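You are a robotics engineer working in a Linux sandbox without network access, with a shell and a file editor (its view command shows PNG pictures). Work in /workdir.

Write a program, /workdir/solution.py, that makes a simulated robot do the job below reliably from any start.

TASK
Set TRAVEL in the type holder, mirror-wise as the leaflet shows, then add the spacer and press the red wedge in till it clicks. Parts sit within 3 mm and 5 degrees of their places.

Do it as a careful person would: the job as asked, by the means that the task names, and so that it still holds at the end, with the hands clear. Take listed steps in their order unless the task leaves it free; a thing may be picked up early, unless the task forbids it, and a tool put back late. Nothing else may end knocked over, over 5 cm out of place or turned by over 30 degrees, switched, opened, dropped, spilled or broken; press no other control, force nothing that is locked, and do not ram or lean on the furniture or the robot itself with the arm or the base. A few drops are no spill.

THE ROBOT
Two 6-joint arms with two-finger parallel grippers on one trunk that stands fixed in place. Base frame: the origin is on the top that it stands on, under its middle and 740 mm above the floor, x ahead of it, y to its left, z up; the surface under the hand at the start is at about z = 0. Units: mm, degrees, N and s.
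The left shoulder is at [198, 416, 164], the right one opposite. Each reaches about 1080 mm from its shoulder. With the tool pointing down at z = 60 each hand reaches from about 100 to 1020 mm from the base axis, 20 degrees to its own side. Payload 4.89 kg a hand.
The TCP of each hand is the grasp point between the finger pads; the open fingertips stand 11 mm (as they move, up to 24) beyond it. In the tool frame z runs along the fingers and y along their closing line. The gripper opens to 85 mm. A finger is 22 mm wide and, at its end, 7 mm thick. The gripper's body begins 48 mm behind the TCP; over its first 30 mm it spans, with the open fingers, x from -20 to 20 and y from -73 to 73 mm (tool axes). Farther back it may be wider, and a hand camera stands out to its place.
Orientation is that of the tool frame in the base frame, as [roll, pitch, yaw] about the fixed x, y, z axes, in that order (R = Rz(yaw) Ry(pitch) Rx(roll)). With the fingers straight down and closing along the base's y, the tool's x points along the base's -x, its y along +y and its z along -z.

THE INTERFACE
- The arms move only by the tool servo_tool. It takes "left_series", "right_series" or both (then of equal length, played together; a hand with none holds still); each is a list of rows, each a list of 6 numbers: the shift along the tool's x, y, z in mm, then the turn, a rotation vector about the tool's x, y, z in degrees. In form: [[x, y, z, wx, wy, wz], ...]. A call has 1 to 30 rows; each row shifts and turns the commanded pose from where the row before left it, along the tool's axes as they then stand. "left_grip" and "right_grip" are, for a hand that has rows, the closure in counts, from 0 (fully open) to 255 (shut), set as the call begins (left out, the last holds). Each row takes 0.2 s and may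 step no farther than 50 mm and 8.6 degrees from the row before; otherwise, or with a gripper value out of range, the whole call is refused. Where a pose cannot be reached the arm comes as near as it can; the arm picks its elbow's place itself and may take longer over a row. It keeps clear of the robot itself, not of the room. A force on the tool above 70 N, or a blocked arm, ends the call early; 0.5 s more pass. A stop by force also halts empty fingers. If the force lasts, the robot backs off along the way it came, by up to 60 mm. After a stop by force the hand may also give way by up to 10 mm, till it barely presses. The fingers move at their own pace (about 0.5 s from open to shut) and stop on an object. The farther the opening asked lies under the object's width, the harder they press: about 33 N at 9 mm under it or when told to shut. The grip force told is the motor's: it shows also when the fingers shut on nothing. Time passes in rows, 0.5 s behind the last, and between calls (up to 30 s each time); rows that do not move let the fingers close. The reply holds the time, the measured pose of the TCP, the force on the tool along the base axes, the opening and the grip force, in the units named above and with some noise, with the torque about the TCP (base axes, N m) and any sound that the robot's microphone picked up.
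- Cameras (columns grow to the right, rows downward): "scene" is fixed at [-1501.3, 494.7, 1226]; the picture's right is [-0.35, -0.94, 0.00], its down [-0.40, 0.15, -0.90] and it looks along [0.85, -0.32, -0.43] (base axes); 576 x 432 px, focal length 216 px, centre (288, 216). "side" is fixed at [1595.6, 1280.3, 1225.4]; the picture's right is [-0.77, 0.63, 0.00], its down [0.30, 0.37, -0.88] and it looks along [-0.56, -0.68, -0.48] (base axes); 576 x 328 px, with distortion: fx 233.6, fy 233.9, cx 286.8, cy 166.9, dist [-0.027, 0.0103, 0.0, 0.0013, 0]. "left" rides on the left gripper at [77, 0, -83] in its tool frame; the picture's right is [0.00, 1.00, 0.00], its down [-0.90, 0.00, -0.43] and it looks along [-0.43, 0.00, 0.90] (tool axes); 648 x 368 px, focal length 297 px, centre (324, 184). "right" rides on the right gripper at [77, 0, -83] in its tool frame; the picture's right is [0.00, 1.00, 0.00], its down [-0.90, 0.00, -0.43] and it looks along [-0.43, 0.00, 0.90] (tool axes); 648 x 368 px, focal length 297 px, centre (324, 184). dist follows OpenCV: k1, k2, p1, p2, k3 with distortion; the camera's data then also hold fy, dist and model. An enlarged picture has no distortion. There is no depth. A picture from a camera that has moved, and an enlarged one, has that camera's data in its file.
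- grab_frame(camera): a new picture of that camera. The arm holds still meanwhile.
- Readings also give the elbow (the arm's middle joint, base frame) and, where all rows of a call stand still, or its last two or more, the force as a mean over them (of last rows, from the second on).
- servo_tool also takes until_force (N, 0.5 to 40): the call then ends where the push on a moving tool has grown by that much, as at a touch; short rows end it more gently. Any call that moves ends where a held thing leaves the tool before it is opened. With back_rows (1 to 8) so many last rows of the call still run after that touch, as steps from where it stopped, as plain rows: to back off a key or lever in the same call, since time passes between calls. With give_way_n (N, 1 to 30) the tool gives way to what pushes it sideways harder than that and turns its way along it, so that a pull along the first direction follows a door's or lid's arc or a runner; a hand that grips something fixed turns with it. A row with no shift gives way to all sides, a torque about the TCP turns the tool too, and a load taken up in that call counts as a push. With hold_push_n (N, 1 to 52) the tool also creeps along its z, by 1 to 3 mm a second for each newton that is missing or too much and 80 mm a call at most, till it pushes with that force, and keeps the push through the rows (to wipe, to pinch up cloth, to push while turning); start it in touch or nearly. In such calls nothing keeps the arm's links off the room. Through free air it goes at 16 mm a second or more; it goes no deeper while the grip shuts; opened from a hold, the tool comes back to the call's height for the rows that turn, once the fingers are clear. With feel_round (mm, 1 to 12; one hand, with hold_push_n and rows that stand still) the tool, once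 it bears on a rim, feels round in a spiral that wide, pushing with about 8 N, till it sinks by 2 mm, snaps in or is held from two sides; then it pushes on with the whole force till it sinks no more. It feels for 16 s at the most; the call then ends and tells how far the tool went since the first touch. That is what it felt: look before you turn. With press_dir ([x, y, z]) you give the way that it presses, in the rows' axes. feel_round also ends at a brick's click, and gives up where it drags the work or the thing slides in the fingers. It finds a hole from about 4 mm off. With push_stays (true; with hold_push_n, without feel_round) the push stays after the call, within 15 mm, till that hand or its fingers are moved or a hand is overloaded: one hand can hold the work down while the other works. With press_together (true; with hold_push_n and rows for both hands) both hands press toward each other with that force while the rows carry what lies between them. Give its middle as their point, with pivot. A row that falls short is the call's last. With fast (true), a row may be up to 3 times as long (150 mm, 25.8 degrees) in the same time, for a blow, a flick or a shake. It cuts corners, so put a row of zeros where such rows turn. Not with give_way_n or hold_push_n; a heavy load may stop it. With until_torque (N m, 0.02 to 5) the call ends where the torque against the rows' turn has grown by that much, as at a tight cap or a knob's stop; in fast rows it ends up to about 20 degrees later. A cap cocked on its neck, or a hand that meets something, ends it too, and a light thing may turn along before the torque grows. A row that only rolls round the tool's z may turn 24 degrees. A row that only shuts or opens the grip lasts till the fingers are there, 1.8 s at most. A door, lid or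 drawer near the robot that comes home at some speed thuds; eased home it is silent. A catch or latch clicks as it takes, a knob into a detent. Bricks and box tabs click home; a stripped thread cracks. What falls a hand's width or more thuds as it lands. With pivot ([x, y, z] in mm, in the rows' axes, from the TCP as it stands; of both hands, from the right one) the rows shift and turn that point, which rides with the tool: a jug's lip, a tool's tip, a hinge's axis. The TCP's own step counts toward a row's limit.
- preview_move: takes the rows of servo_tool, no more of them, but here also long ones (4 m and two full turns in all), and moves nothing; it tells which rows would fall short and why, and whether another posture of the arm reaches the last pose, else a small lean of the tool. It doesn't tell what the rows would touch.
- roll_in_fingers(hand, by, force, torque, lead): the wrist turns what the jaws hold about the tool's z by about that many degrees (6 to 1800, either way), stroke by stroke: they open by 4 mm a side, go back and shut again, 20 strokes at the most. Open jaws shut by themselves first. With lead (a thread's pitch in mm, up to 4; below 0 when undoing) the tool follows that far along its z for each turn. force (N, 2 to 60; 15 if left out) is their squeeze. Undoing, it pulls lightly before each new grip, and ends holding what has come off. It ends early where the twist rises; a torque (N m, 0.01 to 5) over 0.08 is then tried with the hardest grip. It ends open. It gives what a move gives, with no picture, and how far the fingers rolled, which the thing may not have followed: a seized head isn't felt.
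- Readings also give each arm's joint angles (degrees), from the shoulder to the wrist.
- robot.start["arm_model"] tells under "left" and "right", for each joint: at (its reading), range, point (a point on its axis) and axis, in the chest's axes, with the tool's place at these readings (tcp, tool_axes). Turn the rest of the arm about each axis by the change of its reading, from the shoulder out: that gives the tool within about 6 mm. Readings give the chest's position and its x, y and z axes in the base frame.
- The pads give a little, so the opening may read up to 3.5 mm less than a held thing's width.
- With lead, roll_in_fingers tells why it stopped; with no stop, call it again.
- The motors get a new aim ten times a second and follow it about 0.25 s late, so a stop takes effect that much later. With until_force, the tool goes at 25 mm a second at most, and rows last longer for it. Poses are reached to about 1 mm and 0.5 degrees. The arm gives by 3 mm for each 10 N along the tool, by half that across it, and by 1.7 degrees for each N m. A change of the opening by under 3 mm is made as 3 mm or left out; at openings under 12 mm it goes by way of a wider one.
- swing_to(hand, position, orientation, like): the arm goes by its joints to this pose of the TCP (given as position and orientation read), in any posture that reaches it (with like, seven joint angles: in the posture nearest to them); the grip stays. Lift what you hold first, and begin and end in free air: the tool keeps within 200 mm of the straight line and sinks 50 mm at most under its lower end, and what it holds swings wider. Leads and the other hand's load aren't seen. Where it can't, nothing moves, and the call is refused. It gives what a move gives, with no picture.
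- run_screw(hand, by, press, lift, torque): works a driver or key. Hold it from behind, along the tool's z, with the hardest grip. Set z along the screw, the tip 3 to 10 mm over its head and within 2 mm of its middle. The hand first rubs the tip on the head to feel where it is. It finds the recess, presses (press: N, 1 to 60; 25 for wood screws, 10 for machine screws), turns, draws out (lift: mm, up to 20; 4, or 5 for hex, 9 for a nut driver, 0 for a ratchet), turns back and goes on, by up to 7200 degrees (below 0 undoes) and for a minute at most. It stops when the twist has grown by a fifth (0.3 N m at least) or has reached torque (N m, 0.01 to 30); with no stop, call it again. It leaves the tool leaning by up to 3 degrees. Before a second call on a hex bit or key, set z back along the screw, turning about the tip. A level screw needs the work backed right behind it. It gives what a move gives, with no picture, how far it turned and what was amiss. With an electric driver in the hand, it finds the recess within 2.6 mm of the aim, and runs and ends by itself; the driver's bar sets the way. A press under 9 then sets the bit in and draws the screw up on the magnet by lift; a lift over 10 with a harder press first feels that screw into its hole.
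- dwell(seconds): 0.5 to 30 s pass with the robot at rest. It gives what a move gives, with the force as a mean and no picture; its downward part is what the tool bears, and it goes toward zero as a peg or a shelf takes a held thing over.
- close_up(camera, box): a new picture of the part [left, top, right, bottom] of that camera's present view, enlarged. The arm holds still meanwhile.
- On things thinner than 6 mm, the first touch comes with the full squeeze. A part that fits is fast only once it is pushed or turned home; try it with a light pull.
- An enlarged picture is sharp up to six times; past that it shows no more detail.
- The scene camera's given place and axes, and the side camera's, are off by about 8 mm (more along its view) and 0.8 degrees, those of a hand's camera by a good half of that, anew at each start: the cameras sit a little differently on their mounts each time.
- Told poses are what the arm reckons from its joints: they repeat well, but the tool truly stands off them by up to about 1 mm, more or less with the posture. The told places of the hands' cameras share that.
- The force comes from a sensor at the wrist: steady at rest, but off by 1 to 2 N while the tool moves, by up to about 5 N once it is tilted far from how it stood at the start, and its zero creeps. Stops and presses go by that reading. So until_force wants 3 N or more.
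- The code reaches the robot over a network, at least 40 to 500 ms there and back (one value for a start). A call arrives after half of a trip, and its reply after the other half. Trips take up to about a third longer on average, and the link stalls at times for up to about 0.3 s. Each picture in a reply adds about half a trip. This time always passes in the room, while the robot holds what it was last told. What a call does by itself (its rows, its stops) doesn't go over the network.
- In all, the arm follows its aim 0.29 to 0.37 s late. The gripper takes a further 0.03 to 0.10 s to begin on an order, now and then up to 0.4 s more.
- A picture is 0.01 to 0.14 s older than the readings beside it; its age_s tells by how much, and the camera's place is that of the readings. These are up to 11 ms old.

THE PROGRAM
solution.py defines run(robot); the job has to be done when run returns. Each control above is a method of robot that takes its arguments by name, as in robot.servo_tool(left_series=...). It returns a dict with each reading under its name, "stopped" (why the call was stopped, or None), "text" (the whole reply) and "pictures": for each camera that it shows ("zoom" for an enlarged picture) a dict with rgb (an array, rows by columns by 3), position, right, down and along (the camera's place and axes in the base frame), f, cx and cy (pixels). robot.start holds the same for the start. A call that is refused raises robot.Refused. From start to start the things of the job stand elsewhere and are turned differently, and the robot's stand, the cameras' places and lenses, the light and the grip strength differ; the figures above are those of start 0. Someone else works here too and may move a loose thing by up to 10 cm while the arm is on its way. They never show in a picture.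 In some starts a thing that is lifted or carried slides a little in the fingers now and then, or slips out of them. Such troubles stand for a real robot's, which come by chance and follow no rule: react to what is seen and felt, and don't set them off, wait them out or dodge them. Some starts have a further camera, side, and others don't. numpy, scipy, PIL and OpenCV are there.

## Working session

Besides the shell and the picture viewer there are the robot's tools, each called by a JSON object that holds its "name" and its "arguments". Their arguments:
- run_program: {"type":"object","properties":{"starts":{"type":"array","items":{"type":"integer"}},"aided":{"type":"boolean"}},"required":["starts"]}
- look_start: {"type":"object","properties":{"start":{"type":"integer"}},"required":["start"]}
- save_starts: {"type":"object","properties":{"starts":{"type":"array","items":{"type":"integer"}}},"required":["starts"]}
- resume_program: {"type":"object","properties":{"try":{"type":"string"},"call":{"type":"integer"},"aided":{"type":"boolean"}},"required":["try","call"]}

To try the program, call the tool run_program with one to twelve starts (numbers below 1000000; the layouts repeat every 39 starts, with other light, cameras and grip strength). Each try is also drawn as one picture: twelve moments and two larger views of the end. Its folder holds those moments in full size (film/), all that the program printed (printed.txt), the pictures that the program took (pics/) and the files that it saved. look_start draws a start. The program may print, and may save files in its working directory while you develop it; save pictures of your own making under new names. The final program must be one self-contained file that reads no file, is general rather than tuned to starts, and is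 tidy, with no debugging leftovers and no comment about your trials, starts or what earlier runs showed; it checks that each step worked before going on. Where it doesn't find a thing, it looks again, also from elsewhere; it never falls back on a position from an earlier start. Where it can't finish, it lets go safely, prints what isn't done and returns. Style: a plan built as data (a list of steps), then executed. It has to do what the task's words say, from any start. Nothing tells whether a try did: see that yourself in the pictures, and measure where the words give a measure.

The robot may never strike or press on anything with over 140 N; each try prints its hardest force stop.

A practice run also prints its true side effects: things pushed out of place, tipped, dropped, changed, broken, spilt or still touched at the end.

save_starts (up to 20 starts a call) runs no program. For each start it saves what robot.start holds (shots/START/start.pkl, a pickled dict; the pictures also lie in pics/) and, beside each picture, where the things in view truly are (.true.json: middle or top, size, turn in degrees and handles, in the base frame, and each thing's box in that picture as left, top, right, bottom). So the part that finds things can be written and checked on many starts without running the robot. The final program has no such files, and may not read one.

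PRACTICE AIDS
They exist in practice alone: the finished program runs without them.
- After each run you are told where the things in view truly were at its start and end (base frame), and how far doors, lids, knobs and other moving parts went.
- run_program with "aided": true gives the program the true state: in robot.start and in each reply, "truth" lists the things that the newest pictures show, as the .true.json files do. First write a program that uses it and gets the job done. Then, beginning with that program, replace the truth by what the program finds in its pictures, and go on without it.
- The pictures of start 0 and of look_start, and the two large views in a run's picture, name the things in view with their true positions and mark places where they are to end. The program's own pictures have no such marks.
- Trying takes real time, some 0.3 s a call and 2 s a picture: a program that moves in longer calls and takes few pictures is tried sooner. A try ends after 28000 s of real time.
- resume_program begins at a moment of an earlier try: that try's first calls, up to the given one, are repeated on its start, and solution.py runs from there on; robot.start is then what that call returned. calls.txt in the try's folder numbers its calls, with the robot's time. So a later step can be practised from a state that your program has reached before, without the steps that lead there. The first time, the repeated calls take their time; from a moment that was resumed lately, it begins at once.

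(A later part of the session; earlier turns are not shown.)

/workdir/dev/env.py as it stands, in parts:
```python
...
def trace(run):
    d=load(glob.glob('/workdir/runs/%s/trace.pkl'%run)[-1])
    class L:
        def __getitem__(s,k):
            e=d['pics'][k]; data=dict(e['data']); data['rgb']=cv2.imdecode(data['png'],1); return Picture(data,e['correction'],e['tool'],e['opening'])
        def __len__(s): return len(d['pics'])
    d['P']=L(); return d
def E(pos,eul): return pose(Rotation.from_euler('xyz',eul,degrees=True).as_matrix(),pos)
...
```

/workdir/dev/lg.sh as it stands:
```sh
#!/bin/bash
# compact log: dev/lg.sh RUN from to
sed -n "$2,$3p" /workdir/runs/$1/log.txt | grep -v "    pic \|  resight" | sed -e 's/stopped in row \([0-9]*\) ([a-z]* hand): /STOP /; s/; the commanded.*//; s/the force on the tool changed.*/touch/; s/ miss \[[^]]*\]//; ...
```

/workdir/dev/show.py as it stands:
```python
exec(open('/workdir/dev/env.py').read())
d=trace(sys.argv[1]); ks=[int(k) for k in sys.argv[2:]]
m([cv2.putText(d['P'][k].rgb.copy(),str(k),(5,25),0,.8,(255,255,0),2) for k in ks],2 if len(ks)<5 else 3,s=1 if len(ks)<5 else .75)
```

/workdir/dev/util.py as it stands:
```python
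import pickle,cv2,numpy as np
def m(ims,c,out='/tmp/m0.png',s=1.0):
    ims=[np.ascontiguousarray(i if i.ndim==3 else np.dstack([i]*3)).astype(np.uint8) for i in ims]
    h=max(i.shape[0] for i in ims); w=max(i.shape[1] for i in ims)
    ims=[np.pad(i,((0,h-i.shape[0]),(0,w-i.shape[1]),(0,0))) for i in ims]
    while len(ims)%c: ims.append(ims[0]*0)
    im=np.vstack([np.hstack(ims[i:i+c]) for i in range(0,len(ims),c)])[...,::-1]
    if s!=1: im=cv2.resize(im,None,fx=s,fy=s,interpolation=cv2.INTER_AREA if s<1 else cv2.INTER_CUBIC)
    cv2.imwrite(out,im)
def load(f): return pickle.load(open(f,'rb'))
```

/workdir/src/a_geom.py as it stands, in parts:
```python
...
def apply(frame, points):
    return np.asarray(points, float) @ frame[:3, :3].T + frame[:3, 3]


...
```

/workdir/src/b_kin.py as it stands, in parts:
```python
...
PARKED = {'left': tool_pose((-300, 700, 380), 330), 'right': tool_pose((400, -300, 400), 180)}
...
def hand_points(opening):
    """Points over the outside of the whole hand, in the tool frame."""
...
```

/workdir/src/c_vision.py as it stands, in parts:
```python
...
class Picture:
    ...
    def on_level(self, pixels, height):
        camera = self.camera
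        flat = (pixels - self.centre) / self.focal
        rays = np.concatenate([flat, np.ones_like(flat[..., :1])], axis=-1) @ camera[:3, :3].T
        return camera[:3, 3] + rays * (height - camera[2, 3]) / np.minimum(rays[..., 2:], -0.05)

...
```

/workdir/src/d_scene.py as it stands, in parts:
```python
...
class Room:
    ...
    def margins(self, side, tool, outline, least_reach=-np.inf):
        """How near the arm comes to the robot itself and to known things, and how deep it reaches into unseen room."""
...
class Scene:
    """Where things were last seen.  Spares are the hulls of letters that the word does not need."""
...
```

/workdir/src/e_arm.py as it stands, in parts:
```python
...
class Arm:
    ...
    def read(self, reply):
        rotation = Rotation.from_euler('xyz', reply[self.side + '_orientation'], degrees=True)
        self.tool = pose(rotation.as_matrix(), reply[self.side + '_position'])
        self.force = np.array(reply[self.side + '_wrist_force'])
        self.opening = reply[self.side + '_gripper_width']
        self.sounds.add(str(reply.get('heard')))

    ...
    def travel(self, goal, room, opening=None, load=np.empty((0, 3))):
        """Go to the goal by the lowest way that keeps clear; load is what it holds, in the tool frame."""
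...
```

```bash
cd /workdir && dev/lg.sh 025_start24 419 446; echo; dev/lg.sh 025_start24 468 492; echo; dev/lg.sh 025_start24 546 605; echo ;  dev/lg.sh 025_start24 652 712 | grep -v "send.*open 85"
```

```text
 399.2 STEP set the R call 196
 399.2 advance R
 399.4 next_move -> [right,[105.8 280.9 8.3][-1.3 90 0 ],G([-17.5 0 35.5][180 -45 0] w17 c63),[120 280 0.2][0 0 -150]]
 399.4 pick R [105.8 280.9 8.3][-1.3 90 0 ] G([-17.5 0 35.5][180 -45 0] w17 c63)
 403.3 send right 30 open 25.0 -> [133.2 276.9 78.9][157 30.5 -34.4] F [0 2 2.1] w 24.1 
 404.7 send right 7 open 25.0 -> [141.3 281.2 76.2][180 45.2 1.4] F [-0.7 2.6 2.1] w 24.1 
 405.3 confirms pic87 R Fit([104.2 280.7 8.1][-1.5 90 0 ] 0.74 60) leg 0.00 True 
 406.3 send right 3 -> [139.7 281.3 56.2][180 45.2 1.4] F [-0.1 2.6 2.2] w 24.1 
 407.5 send right 7 {'uf': 5} -> [139.8 281.6 25.3][180 45.2 1.4] F [0.2 2.6 2.5] w 24.1 
 408.4 send right 1 open 5.0 -> [139.8 281.6 25.3][180 45.2 1.4] F [0.4 2.5 2.8] w 16.8 
 410.2 send right 6 -> [139.5 281.3 75.5][179.7 44.8 1.2] F [0 2.8 0.9] w 16.8 
 410.2 put_down R G([-17.5 0 35.5][180 -45 0] w17 c63) [120 280 0.2][0 0 -150]
 415.7 send right 29 -> [134.8 288.8 85.7][179.7 -44.8 -149.7] F [0.3 1.4 1 ] w 16.8 
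 416.4 held pic88 R 0.62 [3.45 -0.58 5.22 -0 -19.62 -0 ]
 417.6 send right 3 -> [134.9 288.9 51.1][179.7 -44.8 -149.7] F [-0.5 1.4 1.6] w 16.8 
 419.6 send right 10 {'uf': 4} -> [134.9 289.4 38.2][-180 -45.2 -149.9] F [-0.7 1.1 1.7] w 16.8 
 419.6 release R G([-17.5 0 35.5][180 -45 0] w17 c63) [120 280 0.2][0 0 -150]
 420.4 send right 1 open 24.0 -> [134.9 289.4 38.2][-180 -45.2 -149.9] F [-0.7 1.1 2.2] w 24.1 
 421.2 send right 4 -> [134.7 289 87.9][180 -45.1 -149.9] F [-0.8 2.1 1.3] w 24.1 
 422.0 confirms pic89 R Fit([115.2 278.8 0.2][0 0 -150.7] 0.34 -27) leg 0.00 False 
 422.0 lose R [120 280 0.2]
 422.0 TROUBLE set the R it did not stay as it was put
 422.0 STEP recover call 210

 446.5 next_move -> [right,[93.1 266.1 8.6][-29.6 90 0 ],G([-17.5 0 35.5][180 45 180] w17 c63),[120 280 0.2][0 0 120]]
 446.5 pick R [93.1 266.1 8.6][-29.6 90 0 ] G([-17.5 0 35.5][180 45 180] w17 c63)
 451.0 send right 16 open 25.0 -> [124.5 283.8 136.9][-180 -45.1 -150.6] F [-0.7 1.8 2.2] w 24.8 
 452.7 send right 13 open 25.0 -> [123.2 283.2 76.5][-179.9 -45.1 -150.6] F [-0.9 1.3 2.2] w 24.8 
 453.3 confirms pic99 R Fit([93.4 266.1 8.6][-30.1 90 0 ] 0.92 42) leg 0.00 True 
 454.0 send right 2 -> [123.7 284 61.2][-180 -45.1 -149.7] F [-0.7 1.7 2.5] w 24.8 
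 454.6 send right 7 {'uf': 5} -> [124 284.3 60.7][180 -45 -149.8] F [-0.4 1.5 2.1] w 24.8 
 454.6 TROUBLE set the R the arm fell short of its aim
 454.6 STEP recover call 229
 454.6 recover 
 455.3 send right 4 -> [123.6 284.1 110.4][180 -45 -149.8] F [0.1 0.9 1.4] w 24.8 
 455.3 STEP set the R call 230
 455.3 advance R
 461.7 next_move -> [right,[93.4 266.1 8.6][-30.1 90 0 ],G([-21.2 0 11 ][180 -90 0] w17 c0),[109 280 8.4][-0 90 0]]
 461.7 pick R [93.4 266.1 8.6][-30.1 90 0 ] G([-21.2 0 11 ][180 -90 0] w17 c0)
 467.1 send right 30 open 25.0 -> [102.7 270.7 115.2][-179.9 0.2 30.2] F [0.6 0 0.9] w 24.8 
 467.6 send right 1 open 25.0 -> [103 271.3 80.1][180 0.2 30.2] F [0.8 0.3 0.8] w 24.8 
 468.2 confirms pic100 R Fit([93.3 266.4 8.4][-29.9 90 0 ] 0.68 46) leg 0.00 False 
 468.2 lose R [93.39 266.14 8.61]
 468.2 TROUBLE set the R it is no longer where it was
 468.2 STEP recover call 233

 532.4 next_move -> [right,[93.1 266.2 8.5][-29.6 90 0 ],G([-17.5 0 35.5][180 45 180] w17 c63),[120 290 0.2][0 0 120]]
 532.4 pick R [93.1 266.2 8.5][-29.6 90 0 ] G([-17.5 0 35.5][180 45 180] w17 c63)
 537.3 send right 17 open 25.0 -> [124.5 284 139.2][-179.9 -45.3 -150.3] F [-0.7 1.3 2 ] w 25.2 
 537.3 TROUBLE set the R the arm cannot get there
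 537.3 STEP recover call 266
 537.3 recover 
 538.0 send right 1 -> [124.4 284 139.2][-179.9 -45.2 -150.3] F [-0.9 1.3 2.2] w 25.2 
 538.0 STEP set the R call 267
 538.0 advance R
 547.5 next_move -> [right,[93.1 266.2 8.5][-29.6 90 0 ],G([-21.2 0 11 ][-0 90 0] w17 c0),[109 220 8.4][-0 90 0]]
 547.5 pick R [93.1 266.2 8.5][-29.6 90 0 ] G([-21.2 0 11 ][-0 90 0] w17 c0)
 551.5 send right 12 open 25.0 -> [102.6 271.8 79.5][179.9 0.4 -150.4] F [0.6 0 0.8] w 25.2 
 552.3 confirms pic121 R Fit([93.7 266.2 8.3][-30.1 90 0 ] 0.98 77) leg 0.00 True 
 552.9 send right 2 -> [102.9 272 59 ][-179.9 0.1 -150 ] F [0.7 -0.6 1.3] w 25.2 
 553.9 send right 6 {'uf': 5} -> [103.5 271.9 29.3][-180 0.1 -150 ] F [1 0.3 1 ] w 25.2 
 554.7 send right 1 open 5.0 -> [103.5 271.9 29.3][-179.9 0.1 -150 ] F [0.9 0.2 1.4] w 16.8 
 556.2 send right 6 -> [103.4 271.9 80.1][-180 0.1 -150 ] F [0.7 -0.4 -0.5] w 16.8 
 556.2 put_down R G([-21.2 0 11 ][-0 90 0] w17 c0) [109 220 8.4][-0 90 0]
 557.9 send right 7 -> [119.7 220 79.9][179.9 -0.1 -179.9] F [0.1 0.2 -0.1] w 16.8 
 558.6 held pic122 R 0.89 [0.58 0.02 -0.08 0 1 -0 ]
 559.7 send right 3 -> [120 219.8 45.4][179.9 -0.1 -179.9] F [0.6 -0.4 0.2] w 16.8 
 561.6 send right 10 {'uf': 4} -> [119.8 220.2 29.4][179.9 -0.1 -179.9] F [0.3 0.2 0.9] w 16.8 STOP touch
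 561.6 release R G([-21.2 -0 11 ][-0 90 0] w17 c0) [109 220 8.4][-0 90 0]
 562.4 send right 1 open 24.0 -> [119.8 220.2 29.3][179.9 -0.1 -179.9] F [0.1 0.3 1 ] w 24.1 
 563.2 send right 4 -> [119.6 220 79 ][179.9 -0.1 -179.9] F [0.9 -0.2 0.1] w 24.1 
 563.7 confirms pic123 R Fit([108.2 220.6 8.2][-0.2 90 0 ] 0.98 77) leg 0.00 True 
 563.7 STEP set the R call 280
 563.7 advance R
 564.0 next_move -> [left,[108.2 220.6 8.2][-0.2 90 0 ],G([-17.5 0 28.5][180 45 180] w17 c45),[120 220 0.2][0 0 30]]
 567.2 send right 28 -> [399.2 -300.5 401.4][179.9 -0.1 -179.9] F [1.3 0.3 0.4] w 24.1 
 567.2 pick R [108.2 220.6 8.2][-0.2 90 0 ] G([-17.5 0 28.5][180 45 180] w17 c45)
 570.6 send left 30 open 25.0 -> [289.6 637.3 339.4][-175.3 -22.2 -106.9] F [1.6 1.1 -0.5] w 25.9 
 573.6 send left 28 open 25.0 -> [135.7 220.8 75.3][179.9 -45.2 -179.8] F [0.4 0.9 1.3] w 25.9 
 574.2 confirms pic124 R Fit([108.3 220.3 8.3][-0.2 90 0 ] 1.00 50) leg 0.00 True 
 575.0 send left 2 -> [136.5 220.4 55.7][179.9 -45.2 -179.7] F [0.4 0.8 1.2] w 25.9 
 576.0 send left 6 {'uf': 5} -> [136.6 220.5 25.8][179.9 -45.1 -179.7] F [0.7 0.3 1.2] w 25.9 
 576.8 send left 1 open 5.0 -> [136.7 220.5 25.8][179.9 -45.1 -179.8] F [0.6 0.3 1.2] w 16.8 
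 578.5 send left 6 -> [135.9 220.3 76.3][179.9 -45.1 -179.7] F [0 1.2 -0.6] w 16.8 
 578.5 put_down R G([-17.5 0 28.5][180 45 180] w17 c45) [120 220 0.2][0 0 30]
 583.1 send left 21 -> [104.8 211.6 78.4][-179.6 44.8 -150 ] F [1.5 -0.4 -1.1] w 16.8 
 583.9 held pic125 R 0.92 [-0 0.16 0.3 -0 0.4 0 ]
 585.1 send left 3 -> [105.6 211.1 45.1][-180 45.2 -150.3] F [0.8 -0.3 -1 ] w 16.8 
 587.0 send left 10 {'uf': 4} -> [105 210.4 29.4][-180 45.2 -150.3] F [0.6 -0.3 0.6] w 16.8 STOP touch
 587.0 release R G([-17.5 -0.2 28.5][180 45 180] w17 c45) [120 220 0.2][0 0 30]
 587.8 send left 1 open 24.0 -> [105.1 210.4 29.4][180 45.2 -149.7] F [1.1 0 0 ] w 24.1 
 588.6 send left 4 -> [104.9 210.5 79.9][-179.9 45.1 -149.7] F [1.3 -1 -0.7] w 24.1 
 589.2 confirms pic126 R Fit([121.7 220.3 0.6][0 0 29.6] 0.65 38) leg 0.00 False 
 589.2 lose R [120 220 0.2]
 589.2 TROUBLE set the R it did not stay as it was put
 589.2 STEP recover call 295

 644.4 STEP set the R call 325
 644.4 advance R
 644.9 next_move -> [right,[110.1 214.1 8.5][-29.9 90 0 ],G([-19.3 0 32.5][180 -60 0] w17 c77),[120 220 0.2][0 0 180]]
 648.9 send left 30 -> [343.9 556 402 ][169 -20.8 -179.3] F [0.8 -0.6 0.5] w 24.1 
 652.5 send left 30 -> [-229.3 754.2 400.9][178.7 -1.5 -44.1] F [1.4 -0.1 0.3] w 24.1 
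 653.6 send left 5 -> [-300 699.7 380.7][-179.9 0 -30.3] F [1.4 -0.3 -0.1] w 24.1 
 653.6 pick R [110.1 214.1 8.5][-29.9 90 0 ] G([-19.3 0 32.5][180 -60 0] w17 c77)
 657.2 send right 30 open 25.0 -> [379 36.8 214.4][164.7 8.5 -58.4] F [0.3 0.4 1.2] w 24.1 
 660.0 send right 22 open 25.0 -> [137.2 230.1 79.6][-179.8 30 29.9] F [0 0.5 1.5] w 24.1 
 660.7 confirms pic139 R Fit([107.9 213.7 8.2][-30 90 0] 0.65 38) leg 0.00 False 
 660.7 lose R [110.08 214.08 8.47]
 660.7 TROUBLE set the R it is no longer where it was
 660.7 STEP recover call 331
 660.7 recover 
 661.6 send right 3 -> [137.1 230.3 111.8][-179.7 30 29.9] F [-0.8 0.6 1.1] w 24.1 
 661.6 STEP set the R call 332
 661.6 advance R
 661.6 find [R] [[110.08 214.08 10.2 ]]
 666.2 hints pic140 R -> [[118.52 219.95 8.28]]
 667.9 inspect R [118.52 219.95 8.28]
 681.3 confirms pic144 R Fit([108.9 214.5 8.3][-150.6 -90 0 ] 0.75 198) leg 0.00 True 
 683.6 next_move -> [right,[108.9 214.5 8.3][-150.6 -90 0 ],G([17.5 0 28.5][180 45 0] w17 c45),[120 290 0.2][0 0 -60]]
 683.6 pick R [108.9 214.5 8.3][-150.6 -90 0 ] G([17.5 0 28.5][180 45 0] w17 c45)
 689.1 send right 26 open 25.0 -> [133.2 228.6 76.2][180 -45.2 -150.8] F [-1.2 1.6 1.1] w 24.8 
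 689.8 confirms pic149 R Fit([108.9 214.3 8.3][-150 -90 0] 1.00 50) leg 0.00 True 
 690.6 send right 3 -> [133.2 228.8 56 ][-180 -45.2 -149.7] F [-1 0.9 1.5] w 24.8 
 691.7 send right 7 {'uf': 5} -> [133.7 228.6 25.6][-180 -45.2 -149.7] F [-0.5 1.8 1.2] w 24.8 
 692.5 send right 1 open 5.0 -> [133.8 228.6 25.7][-180 -45.2 -150.2] F [-0.7 1.6 1.5] w 16.8 
 694.1 send right 6 -> [133.9 228.5 75.8][180 -45.1 -150.2] F [-0.7 1.3 0.8] w 16.8 
 694.1 put_down R G([17.5 0 28.5][180 45 0] w17 c45) [120 290 0.2][0 0 -60]
 697.9 send right 19 -> [128.5 275.3 79 ][-179.6 44.9 -59.6] F [0.5 4.3 0 ] w 16.8 
 698.6 held pic150 R 1.00 [-0.03 -0.38 0.77 -0 0.9 0 ]
 699.8 send right 3 -> [129.1 275.4 44.4][-179.6 44.9 -59.7] F [0.4 3.4 0.2] w 16.8 
 701.8 send right 10 {'uf': 4} -> [128.9 275.6 28.4][-179.7 44.9 -59.7] F [0 3.6 1.2] w 16.8 STOP touch
 701.9 release R G([17.5 0.4 28.5][180 45 0] w17 c45) [120 290 0.2][0 0 -60]
 702.6 send right 1 open 24.0 -> [128.9 275.6 28.3][-179.7 44.9 -59.7] F [0.1 3.7 0.3] w 24.1 
 703.3 send right 4 -> [129 275.3 78.2][-179.7 44.9 -59.7] F [0.2 3.5 0.1] w 24.1 
 703.9 confirms pic151 R Fit([119.2 291.8 0 ][0 0 -59.1] 0.87 94) leg 0.52 True 
 703.9 STEP take the hands clear call 359
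 703.9 leave 
```

View /workdir/runs/025_start35/film.png

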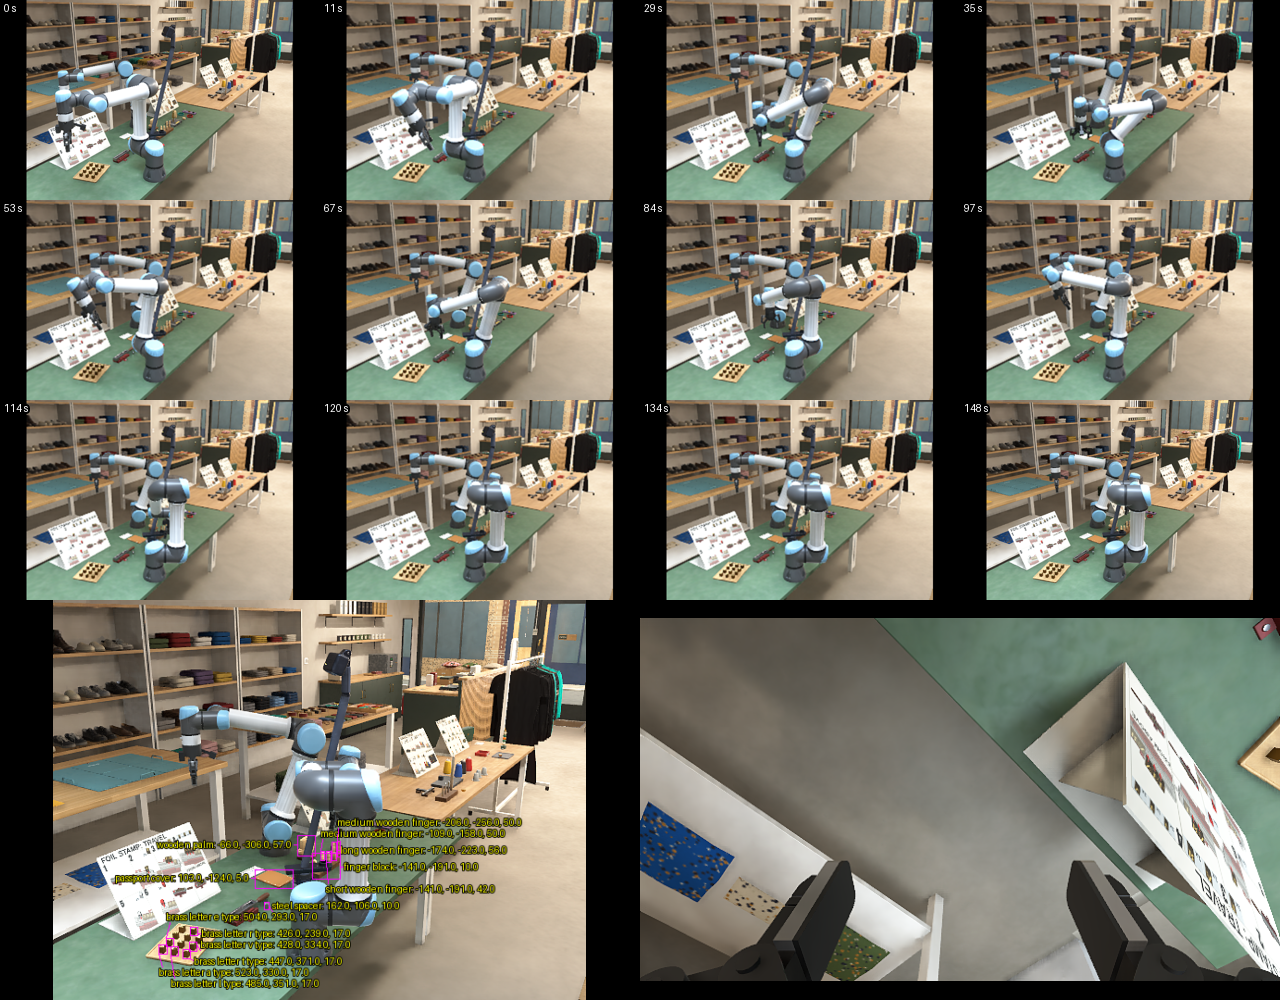

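```bash
cd /workdir && ls runs/025_start35/ runs/025_start35/film; sed -n 70,76p runs/025_start35/calls.txt | cut -c1-400; python dev/show.py 025_start27 39 43 57 59 82 83 87 89 91
```

```text
runs/025_start35/:
calls.txt
film
film.png
log.txt
pics
printed.txt
solution.py
trace.pkl

runs/025_start35/film:
00_0s.png
01_11s.png
02_29s.png
03_35s.png
04_53s.png
05_67s.png
06_84s.png
07_97s.png
08_114s.png
09_120s.png
10_134s.png
11_148s.png
70 114.4 s grab_frame
71 114.5 s close_up
72 120.4 s servo_tool
73 121.3 s servo_tool
74 122.2 s servo_tool
75 123.2 s servo_tool
76 124.0 s servo_tool
```

View /tmp/m0.png

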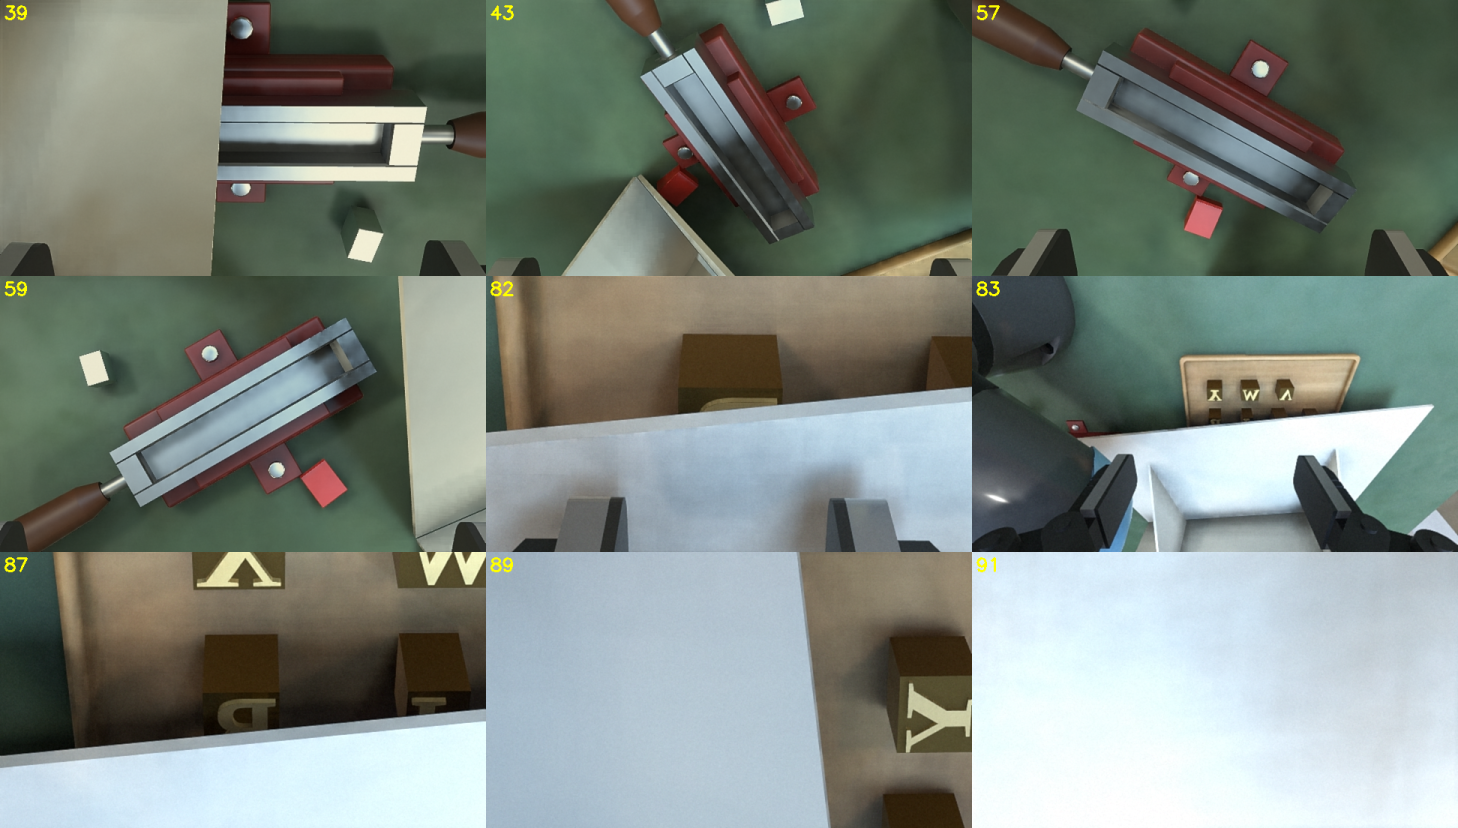

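```bash
cd /workdir && ls shots/35/pics shots/0/pics; python - <<'E'
exec(open('/workdir/dev/env.py').read())
from PIL import Image
ims=[np.array(Image.open(f).convert('RGB')) for f in ['shots/0/pics/000_scene.png','shots/0/pics/000_side.png']] if os.path.exists('shots/0/pics/000_side.png') else None
import json
out=[]
for n in ('scene','side'):
    im=np.array(Image.open('start0/pics/000_%s.png'%n).convert('RGB')); j=json.load(open('start0/pics/000_%s.json'%n)); print(j)
E
```

```text
shots/0/pics:
000_left.json
000_left.png
000_left.true.json
000_right.json
000_right.png
000_right.true.json
000_scene.json
000_scene.png
000_scene.true.json
000_side.json
000_side.png
000_side.true.json

shots/35/pics:
000_left.json
000_left.png
000_left.true.json
000_right.json
000_right.png
000_right.true.json
000_scene.json
000_scene.png
000_scene.true.json
000_side.json
000_side.png
000_side.true.json
{'position': [-1501.3, 494.7, 1226.0], 'right': [-0.3534, -0.9355, 0.0], 'down': [-0.3992, 0.1508, -0.9044], 'along': [0.846, -0.3196, -0.4268], 'f': 216.1, 'cx': 288.0, 'cy': 216.0, 'age_s': 0.094}
{'position': [1595.6, 1280.3, 1225.4], 'right': [-0.7736, 0.6337, 0.0], 'down': [0.3024, 0.3691, -0.8788], 'along': [-0.5569, -0.6798, -0.4771], 'f': 233.6, 'cx': 286.8, 'cy': 166.9, 'fy': 233.9, 'dist': [-0.027, 0.0103, 0.0, 0.0013, 0], 'model': 'radial', 'age_s': 0.086}
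```

```bash
cd /workdir && grep -A30 "^27 " layouts.txt | grep -i leaflet | head -1; python - <<'E'
import json,glob
for f in glob.glob('/workdir/shots/27/pics/*.true.json'):
    for t in (lambda j: j if isinstance(j,list) else j.get('things',j))(json.load(open(f))):
        if 'leaflet' in str(t): print(f,t)
E
dev/lg.sh 025_start27 100 200 | grep "send\|STEP\|pick\|put"; python dev/show.py 025_start27 1 2 3 12 28 33 36 37 38
```

```text
 41.0 STEP find the parts call 24
 44.4 send left 30 open 85.0 -> [369.5 450.2 392.6][174.8 -23.1 -165.6] F [0.1 0.3 0.7] w 85.1 
 45.2 send left 3 open 85.0 -> [380.3 450.1 400.5][179.7 -25.6 -179.7] F [0.7 0.4 1 ] w 85.1 
 78.7 send left 9 open 85.0 -> [238.8 364.7 201.8][-179.7 -25.5 150.1] F [0.2 0.3 1.1] w 85.1 
 83.1 send left 26 open 85.0 -> [209.1 290.8 182.8][179.8 12 -90.3] F [0.5 0.9 1.8] w 85.1 
 87.0 send left 20 open 85.0 -> [238.8 381.4 103.4][-179.9 12 0.1] F [-0.5 0 0.7] w 85.1 
 94.1 send left 30 open 85.0 -> [312.6 431.1 102.2][179.6 -2.3 -164.4] F [-0.2 0.2 1.1] w 85.1 
 95.5 send left 9 open 85.0 -> [330.7 447.3 101.7][179.9 -0.1 150 ] F [0.3 -0.3 0.8] w 85.1 
 99.7 send left 22 open 85.0 -> [293.4 364 176.9][180 11.8 -120 ] F [-0.2 0.2 0.4] w 85.1 
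 102.9 send left 12 open 85.0 -> [322.3 472.5 196.1][179.9 -25.8 -60 ] F [-0.7 -2 0.1] w 85.1 
 107.0 STEP set the T call 56
 108.6 pick T [158.6 764.8 5.1][0 0 -88.4] G([0 5.5 31.4][180 15 90] w15 c15)
 112.6 send left 18 open 23.3 -> [163.8 764.6 87.2][180 14.8 1.6] F [0.2 -0.1 1.8] w 23.2 
 114.6 send left 3 -> [164.1 765.9 66.3][180 14.8 1.5] F [0.1 0 1.5] w 23.2 
 115.8 send left 6 {'uf': 5} -> [163.5 765.8 36.2][-179.8 15 1.3] F [0 0.3 1.1] w 23.2 
 117.0 send left 1 open 3.3000000000000007 -> [164.5 766.3 36.4][-179.7 15.1 1.1] F [-0.2 0.3 1.5] w 15.2 
 118.7 send left 6 -> [164 765.7 86 ][179.8 15.1 1.5] F [0.6 0.4 0.5] w 15.2 
 118.7 put_down T G([0 5.5 31.4][180 15 90] w15 c15) [170 230 0.1][0 0 150]
 124.7 send left 30 -> [213.6 245.2 299.6][180 14.8 -109.2] F [1.4 0.2 0 ] w 15.2 
 127.0 send left 9 -> [167 225.6 81.6][-179.8 15.1 -120.1] F [-0.1 0.6 0.2] w 15.2 
 129.2 send left 3 -> [167.8 225.6 47.9][-179.8 15.1 -120.1] F [0.1 0.5 0.3] w 15.2 
 131.4 send left 10 {'uf': 4} -> [167.3 224.6 31.2][-179.8 15.1 -120.1] F [0.3 -0.2 0.7] w 15.2 STOP touch
 132.2 send left 1 open 22.3 -> [167.3 224.6 31.2][179.7 15.2 -120.2] F [-0.5 0.4 0.1] w 22.0 
 133.0 send left 4 -> [167.7 225.1 81.8][179.7 15.2 -120.2] F [-0.1 0.2 0.5] w 22.0 
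 133.9 STEP set the T call 70
 138.1 send left 30 -> [229.7 736.4 346.4][174.2 2.3 -65.4] F [0.4 0.4 0.4] w 22.0 
 141.3 send left 28 -> [-300.6 699.7 380.4][179.9 0.2 -30 ] F [0.1 0 0.6] w 22.0 
 146.0 send right 30 open 85.0 -> [459.8 276.3 206.2][179.9 -0.1 -42.6] F [1 -0.8 0.8] w 85.1 
 148.3 send right 10 open 85.0 -> [281.5 440.3 136.5][-179.4 -0.2 -0.1] F [4.5 0.7 7 ] w 85.9 
 153.2 send right 12 open 85.0 -> [295.9 394.8 221.3][179.9 0 -60.1] F [0.9 -0.2 0.3] w 85.1 
 157.0 send right 13 open 85.0 -> [224.5 361.5 208.1][-179.8 11.7 -119.8] F [0.2 0.4 1.3] w 85.1 
 162.0 send right 16 open 85.0 -> [298.7 424.3 227.8][-179.8 -25.6 149.7] F [-1.7 0.4 1.5] w 85.1 
```

View /workdir/runs/025_start27/film.png

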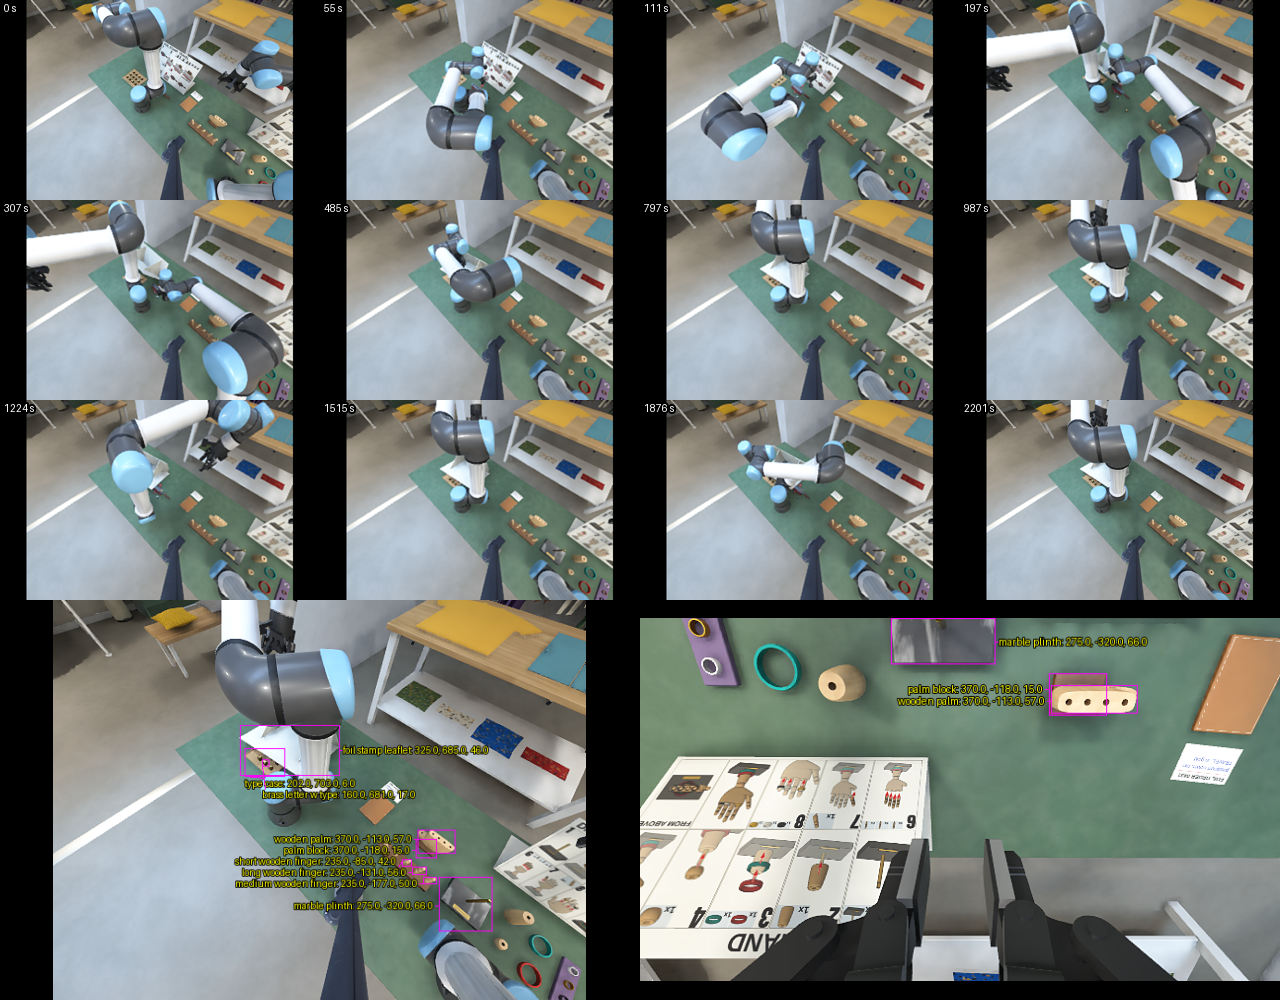

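```bash
cd /workdir && python - <<'E'
import json,glob
for s in range(39):
    seen=None
    for f in glob.glob('/workdir/shots/%d/pics/*.true.json'%s):
        j=json.load(open(f))
        ts=j if isinstance(j,list) else j.get('things',j)
        for t in ts:
            if 'foil stamp leaflet' in str(t): seen=t
    print(s,seen and {k:v for k,v in seen.items() if k not in('box','name')})
E
```

```text
0 None
1 None
2 {'centre': [527.0, 393.0, 133.0], 'size': [420.0, 193.0, 265.0], 'yaw': -89.0, 'tilt': 0, 'foot_top_z': [0.0, 265.0]}
3 None
4 {'centre': [614.0, 294.0, 133.0], 'size': [420.0, 193.0, 265.0], 'yaw': -89.0, 'tilt': 0, 'foot_top_z': [0.0, 265.0]}
5 {'centre': [418.0, 36.0, 133.0], 'size': [420.0, 193.0, 265.0], 'yaw': -134.0, 'tilt': 0, 'foot_top_z': [0.0, 265.0]}
6 {'centre': [574.0, 381.0, 133.0], 'size': [420.0, 193.0, 265.0], 'yaw': -99.0, 'tilt': 0, 'foot_top_z': [0.0, 265.0]}
7 {'centre': [564.0, 399.0, 133.0], 'size': [420.0, 193.0, 265.0], 'yaw': -88.0, 'tilt': 0, 'foot_top_z': [0.0, 265.0]}
8 {'centre': [504.0, 13.0, 133.0], 'size': [420.0, 193.0, 265.0], 'yaw': -133.0, 'tilt': 0, 'foot_top_z': [0.0, 265.0]}
9 {'centre': [585.0, 372.0, 133.0], 'size': [420.0, 193.0, 265.0], 'yaw': -92.0, 'tilt': 0, 'foot_top_z': [0.0, 265.0]}
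10 {'centre': [479.0, 73.0, 133.0], 'size': [420.0, 193.0, 265.0], 'yaw': -153.0, 'tilt': 0, 'foot_top_z': [0.0, 265.0]}
11 {'centre': [495.0, 55.0, 133.0], 'size': [420.0, 193.0, 265.0], 'yaw': -150.0, 'tilt': 0, 'foot_top_z': [0.0, 265.0]}
12 {'centre': [477.0, 18.0, 133.0], 'size': [420.0, 193.0, 265.0], 'yaw': -139.0, 'tilt': 0, 'foot_top_z': [0.0, 265.0]}
13 {'centre': [520.0, 37.0, 133.0], 'size': [420.0, 193.0, 265.0], 'yaw': -134.0, 'tilt': 0, 'foot_top_z': [0.0, 265.0]}
14 {'centre': [473.0, 48.0, 133.0], 'size': [420.0, 193.0, 265.0], 'yaw': -151.0, 'tilt': 0, 'foot_top_z': [0.0, 265.0]}
15 {'centre': [490.0, 59.0, 133.0], 'size': [420.0, 193.0, 265.0], 'yaw': -147.0, 'tilt': 0, 'foot_top_z': [0.0, 265.0]}
16 {'centre': [613.0, 351.0, 133.0], 'size': [420.0, 193.0, 265.0], 'yaw': -88.0, 'tilt': 0, 'foot_top_z': [0.0, 265.0]}
17 {'centre': [455.0, 16.0, 133.0], 'size': [420.0, 193.0, 265.0], 'yaw': -139.0, 'tilt': 0, 'foot_top_z': [0.0, 265.0]}
18 {'centre': [601.0, 356.0, 133.0], 'size': [420.0, 193.0, 265.0], 'yaw': -88.0, 'tilt': 0, 'foot_top_z': [0.0, 265.0]}
19 None
20 {'centre': [483.0, -24.0, 133.0], 'size': [420.0, 193.0, 265.0], 'yaw': -135.0, 'tilt': 0, 'foot_top_z': [0.0, 265.0]}
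21 {'centre': [488.0, -27.0, 133.0], 'size': [420.0, 193.0, 265.0], 'yaw': -134.0, 'tilt': 0, 'foot_top_z': [0.0, 265.0]}
22 {'centre': [566.0, 405.0, 133.0], 'size': [420.0, 193.0, 265.0], 'yaw': -91.0, 'tilt': 0, 'foot_top_z': [0.0, 265.0]}
23 None
24 None
25 None
26 {'centre': [486.0, 403.0, 133.0], 'size': [420.0, 193.0, 265.0], 'yaw': -86.0, 'tilt': 0, 'foot_top_z': [0.0, 265.0]}
27 None
28 {'centre': [526.0, 24.0, 133.0], 'size': [420.0, 193.0, 265.0], 'yaw': -135.0, 'tilt': 0, 'foot_top_z': [0.0, 265.0]}
29 None
30 {'centre': [614.0, 286.0, 133.0], 'size': [420.0, 193.0, 265.0], 'yaw': -90.0, 'tilt': 0, 'foot_top_z': [0.0, 265.0]}
31 {'centre': [491.0, 3.0, 133.0], 'size': [420.0, 193.0, 265.0], 'yaw': -134.0, 'tilt': 0, 'foot_top_z': [0.0, 265.0]}
32 None
33 None
34 {'centre': [476.0, 402.0, 133.0], 'size': [420.0, 193.0, 265.0], 'yaw': -74.0, 'tilt': 0, 'foot_top_z': [0.0, 265.0]}
35 {'centre': [541.0, 20.0, 133.0], 'size': [420.0, 193.0, 265.0], 'yaw': -136.0, 'tilt': 0, 'foot_top_z': [0.0, 265.0]}
36 None
37 None
38 {'centre': [451.0, 10.0, 133.0], 'size': [420.0, 193.0, 265.0], 'yaw': -139.0, 'tilt': 0, 'foot_top_z': [0.0, 265.0]}
```

View /tmp/m0.png

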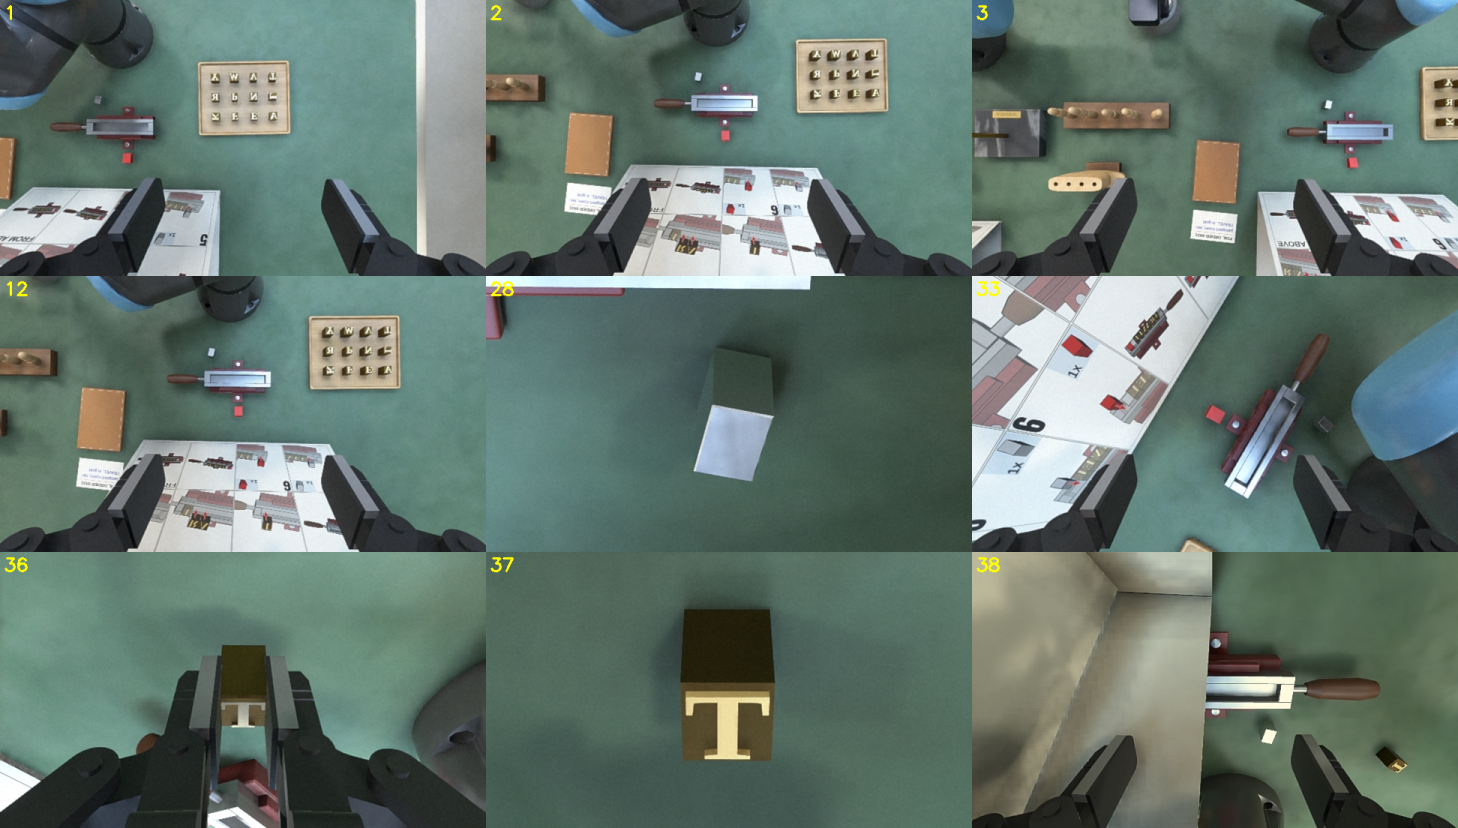

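```bash
cd /workdir && cat dev/t_chart.py; cat > /tmp/t1.py <<'E'
exec(open('/workdir/dev/env.py').read())
d=trace('025_start27'); P=d['P']
p=P[12]
print('front edge',p.on_level(np.array([[142/.75,(440-276)/.75],[331/.75,(444-276)/.75]]),0))
s=pickle.loads(d['snaps'][70]); H=s['heights']
for y in range(100,760,40): print(y,' '.join('%4d'%H[int((x+500)/10),int((y+700)/10)] for x in range(340,720,20)))
sc=Scene(); sc.holder=s['holder']; sc.heights=H; sc.bare=s['bare']; sc.places={PN[k]:v for k,v in s['places'].items()}; sc.spares=s['spares']
room=sc.room()
class A(Arm):
    def __init__(s,side,aim,op): s.side,s.aim,s.tool,s.opening=side,aim,aim,op
    def follow(s,poses,opening=None):
        out=hand_points(round(max(s.opening,opening or 0)))
        for t in poses[::2]: 
            pts=apply(t,out); print(t[:3,3].round(),np.round(room.margins(s.side,t,out)), 'maxx',pts[pts[:,2]<265][:,0].max(initial=0).round())
A('left',E([167.7,225.1,81.8],[179.7,15.2,-120.2]),22).travel(PARKED['left'],room)
print()
A('right',PARKED['right'],85).travel(E([281.5,440.3,136.5],[180,0,0]),room,85)
E
python /tmp/t1.py
```

```text
exec(open('/workdir/dev/t_plan.py').read().split("if __name__")[0].replace("for n in ('T','spacer','wedge'): print","for n in (): print"))
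def snap_scene(run,k=2):
    d=trace(run); s=pickle.loads(d['snaps'][sorted(d['snaps'])[k]]); sc=Scene()
    sc.holder,sc.spares,sc.case,sc.heights,sc.bare=[s[k] for k in 'holder spares case heights bare'.split()]
    sc.places={P[k]:v for k,v in s['places'].items()}; sc.pictures=[d['P'][n] for n in s['pictures']]; return sc
if __name__=='__main__':
    m([chart_im(snap_scene(r,3 if r.endswith('10') else 2)) for r in sys.argv[1:]],2)
front edge [[406.55 224.53   0.  ]
 [411.5  655.99   0.  ]]
100   30   30   30   30   30   30   30   60   60   30 -299 -299 -299  300  300  300  300  300  300
140   45   45   45   45   45   45  105  105   75   45 -299 -299 -299  300  300  300  300  300  300
180   30   30   30   60   45   15  120  105   90   45 -299 -299 -299  300  300  300  300  300  300
220 -299 -299 -299   30   60  225  210  300  300  300  300  300  300  300  300  300  300  300  300
260 -299 -299 -299   90  270  270  300  300  300  300  300  300  300  300  300  300  300  300  300
300 -299 -299 -299  300  300  300  300  300  300  300  300  300  300  300  300  300  300  300  300
340 -299 -299 -299  300  300  300  300  300  300  300  300  300  300  300  300  300  300  300  300
380 -299 -299 -299  300  300  300  300  300  300  300  300  300  300  300  300  300  300  300  300
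420 -299 -299 -299  300  300  300  300  300  300  300  300  300  300  300  300  300  300  300  300
460 -299 -299 -299  300  300  300  300  300  300  300  300  300  300  300  300  300  300  300  300
500 -299 -299 -299  300  300  300  300  300  300  300  300  300  300  300  300  300  300  300  300
540 -299 -299 -299 -299  300  300  300  300  300  300  300  300  300  300  300  300  300  300  300
580 -299 -299 -299 -299  300  300  300  300  300  300  300  300  300  300  300  300  300  300  300
620 -299 -299 -299 -299  240  300  300  300  300  300  300  300  300  300  300  300  300  300  300
660 -299 -299 -299 -299   45  165  300  300  300  300  300  300  300  300  300  300  300  300  300
700 -299 -299 -299 -299 -299 -299 -299 -299 -299 -299 -299 -299 -299  300  300  300  300  300  300
740 -299 -299 -299 -299 -299 -299 -299 -299 -299 -299 -299 -299 -299  300  300  300  300  300  300
[168. 225. 113.] [  73.   15. -388.] maxx 234.0
[168. 225. 175.] [  96.   15. -450.] maxx 234.0
[168. 225. 238.] [ 108.   15. -513.] maxx 203.0
[168. 225. 300.] [ 130.   15. -575.] maxx 0.0
[214. 242. 305.] [ 148.   15. -579.] maxx 0.0
[257. 271. 309.] [ 161.   15. -503.] maxx 0.0
[295. 309. 314.] [ 162.   15. -346.] maxx 0.0
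[325. 357. 319.] [171.  15. -55.] maxx 0.0
[346. 413. 324.] [141.  15. -60.] maxx 0.0
[354. 475. 328.] [116.  15. -65.] maxx 0.0
[349. 540. 333.] [114.  15. -70.] maxx 0.0
[329. 605. 338.] [ 140.   15. -105.] maxx 0.0
[294. 667. 342.] [ 180.   15. -616.] maxx 0.0
[271. 696. 345.] [ 194.   15. -619.] maxx 0.0
[245. 722. 347.] [ 204.   15. -621.] maxx 0.0
[216. 746. 349.] [ 211.   15. -623.] maxx 0.0
[183. 767. 352.] [ 220.   15. -626.] maxx 0.0
[148. 785. 354.] [ 231.   15. -628.] maxx 0.0
[111. 800. 356.] [ 242.   15. -631.] maxx 0.0
[ 71. 810. 359.] [ 251.   15. -633.] maxx 0.0
[ 30. 816. 361.] [252.  15. -75.] maxx 0.0
[-13. 818. 364.] [253.  15. -39.] maxx 0.0
[-56. 815. 366.] [254.  15. -41.] maxx 0.0
[-99. 808. 368.] [255.  15. -43.] maxx 0.0
[-142.  796.  371.] [256.  15. -46.] maxx 0.0
[-184.  779.  373.] [257.  15. -48.] maxx 0.0
[-225.  757.  375.] [258.  15. -51.] maxx 0.0
[-264.  731.  378.] [259.  15. -53.] maxx 0.0
[-300.  700.  380.] [260.  15. -56.] maxx 0.0

[ 400. -300.  400.] [ 168.   15. -202.] maxx 0.0
[ 424. -278.  387.] [ 165.   15. -167.] maxx 0.0
[ 448. -252.  374.] [ 162.   15. -122.] maxx 0.0
[ 470. -223.  361.] [161.  15. -50.] maxx 0.0
[ 490. -190.  347.] [161.  15. -36.] maxx 0.0
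[ 507. -154.  334.] [161.  15. -23.] maxx 0.0
[ 522. -114.  321.] [163.  15. -10.] maxx 0.0
[533. -72. 308.] [165.  15.   3.] maxx 0.0
[539. -28. 295.] [168.  15.  16.] maxx 0.0
[541.  18. 282.] [172.  15.  29.] maxx 0.0
[539.  66. 268.] [162.  15.  43.] maxx 595.0
[531. 114. 255.] [151.  15.  50.] maxx 587.0
[518. 162. 242.] [139.  15.  10.] maxx 572.0
[499. 209. 229.] [125.  15.  82.] maxx 563.0
[475. 255. 216.] [109.  15.  95.] maxx 543.0
[446. 299. 203.] [ 92.  15. 108.] maxx 507.0
[412. 340. 189.] [ 74.  15. 121.] maxx 516.0
[373. 378. 176.] [ 55.  15. 135.] maxx 479.0
[329. 411. 163.] [34. 15. 65.] maxx 435.0
[281. 440. 150.] [  13.   15. -439.] maxx 384.0
```

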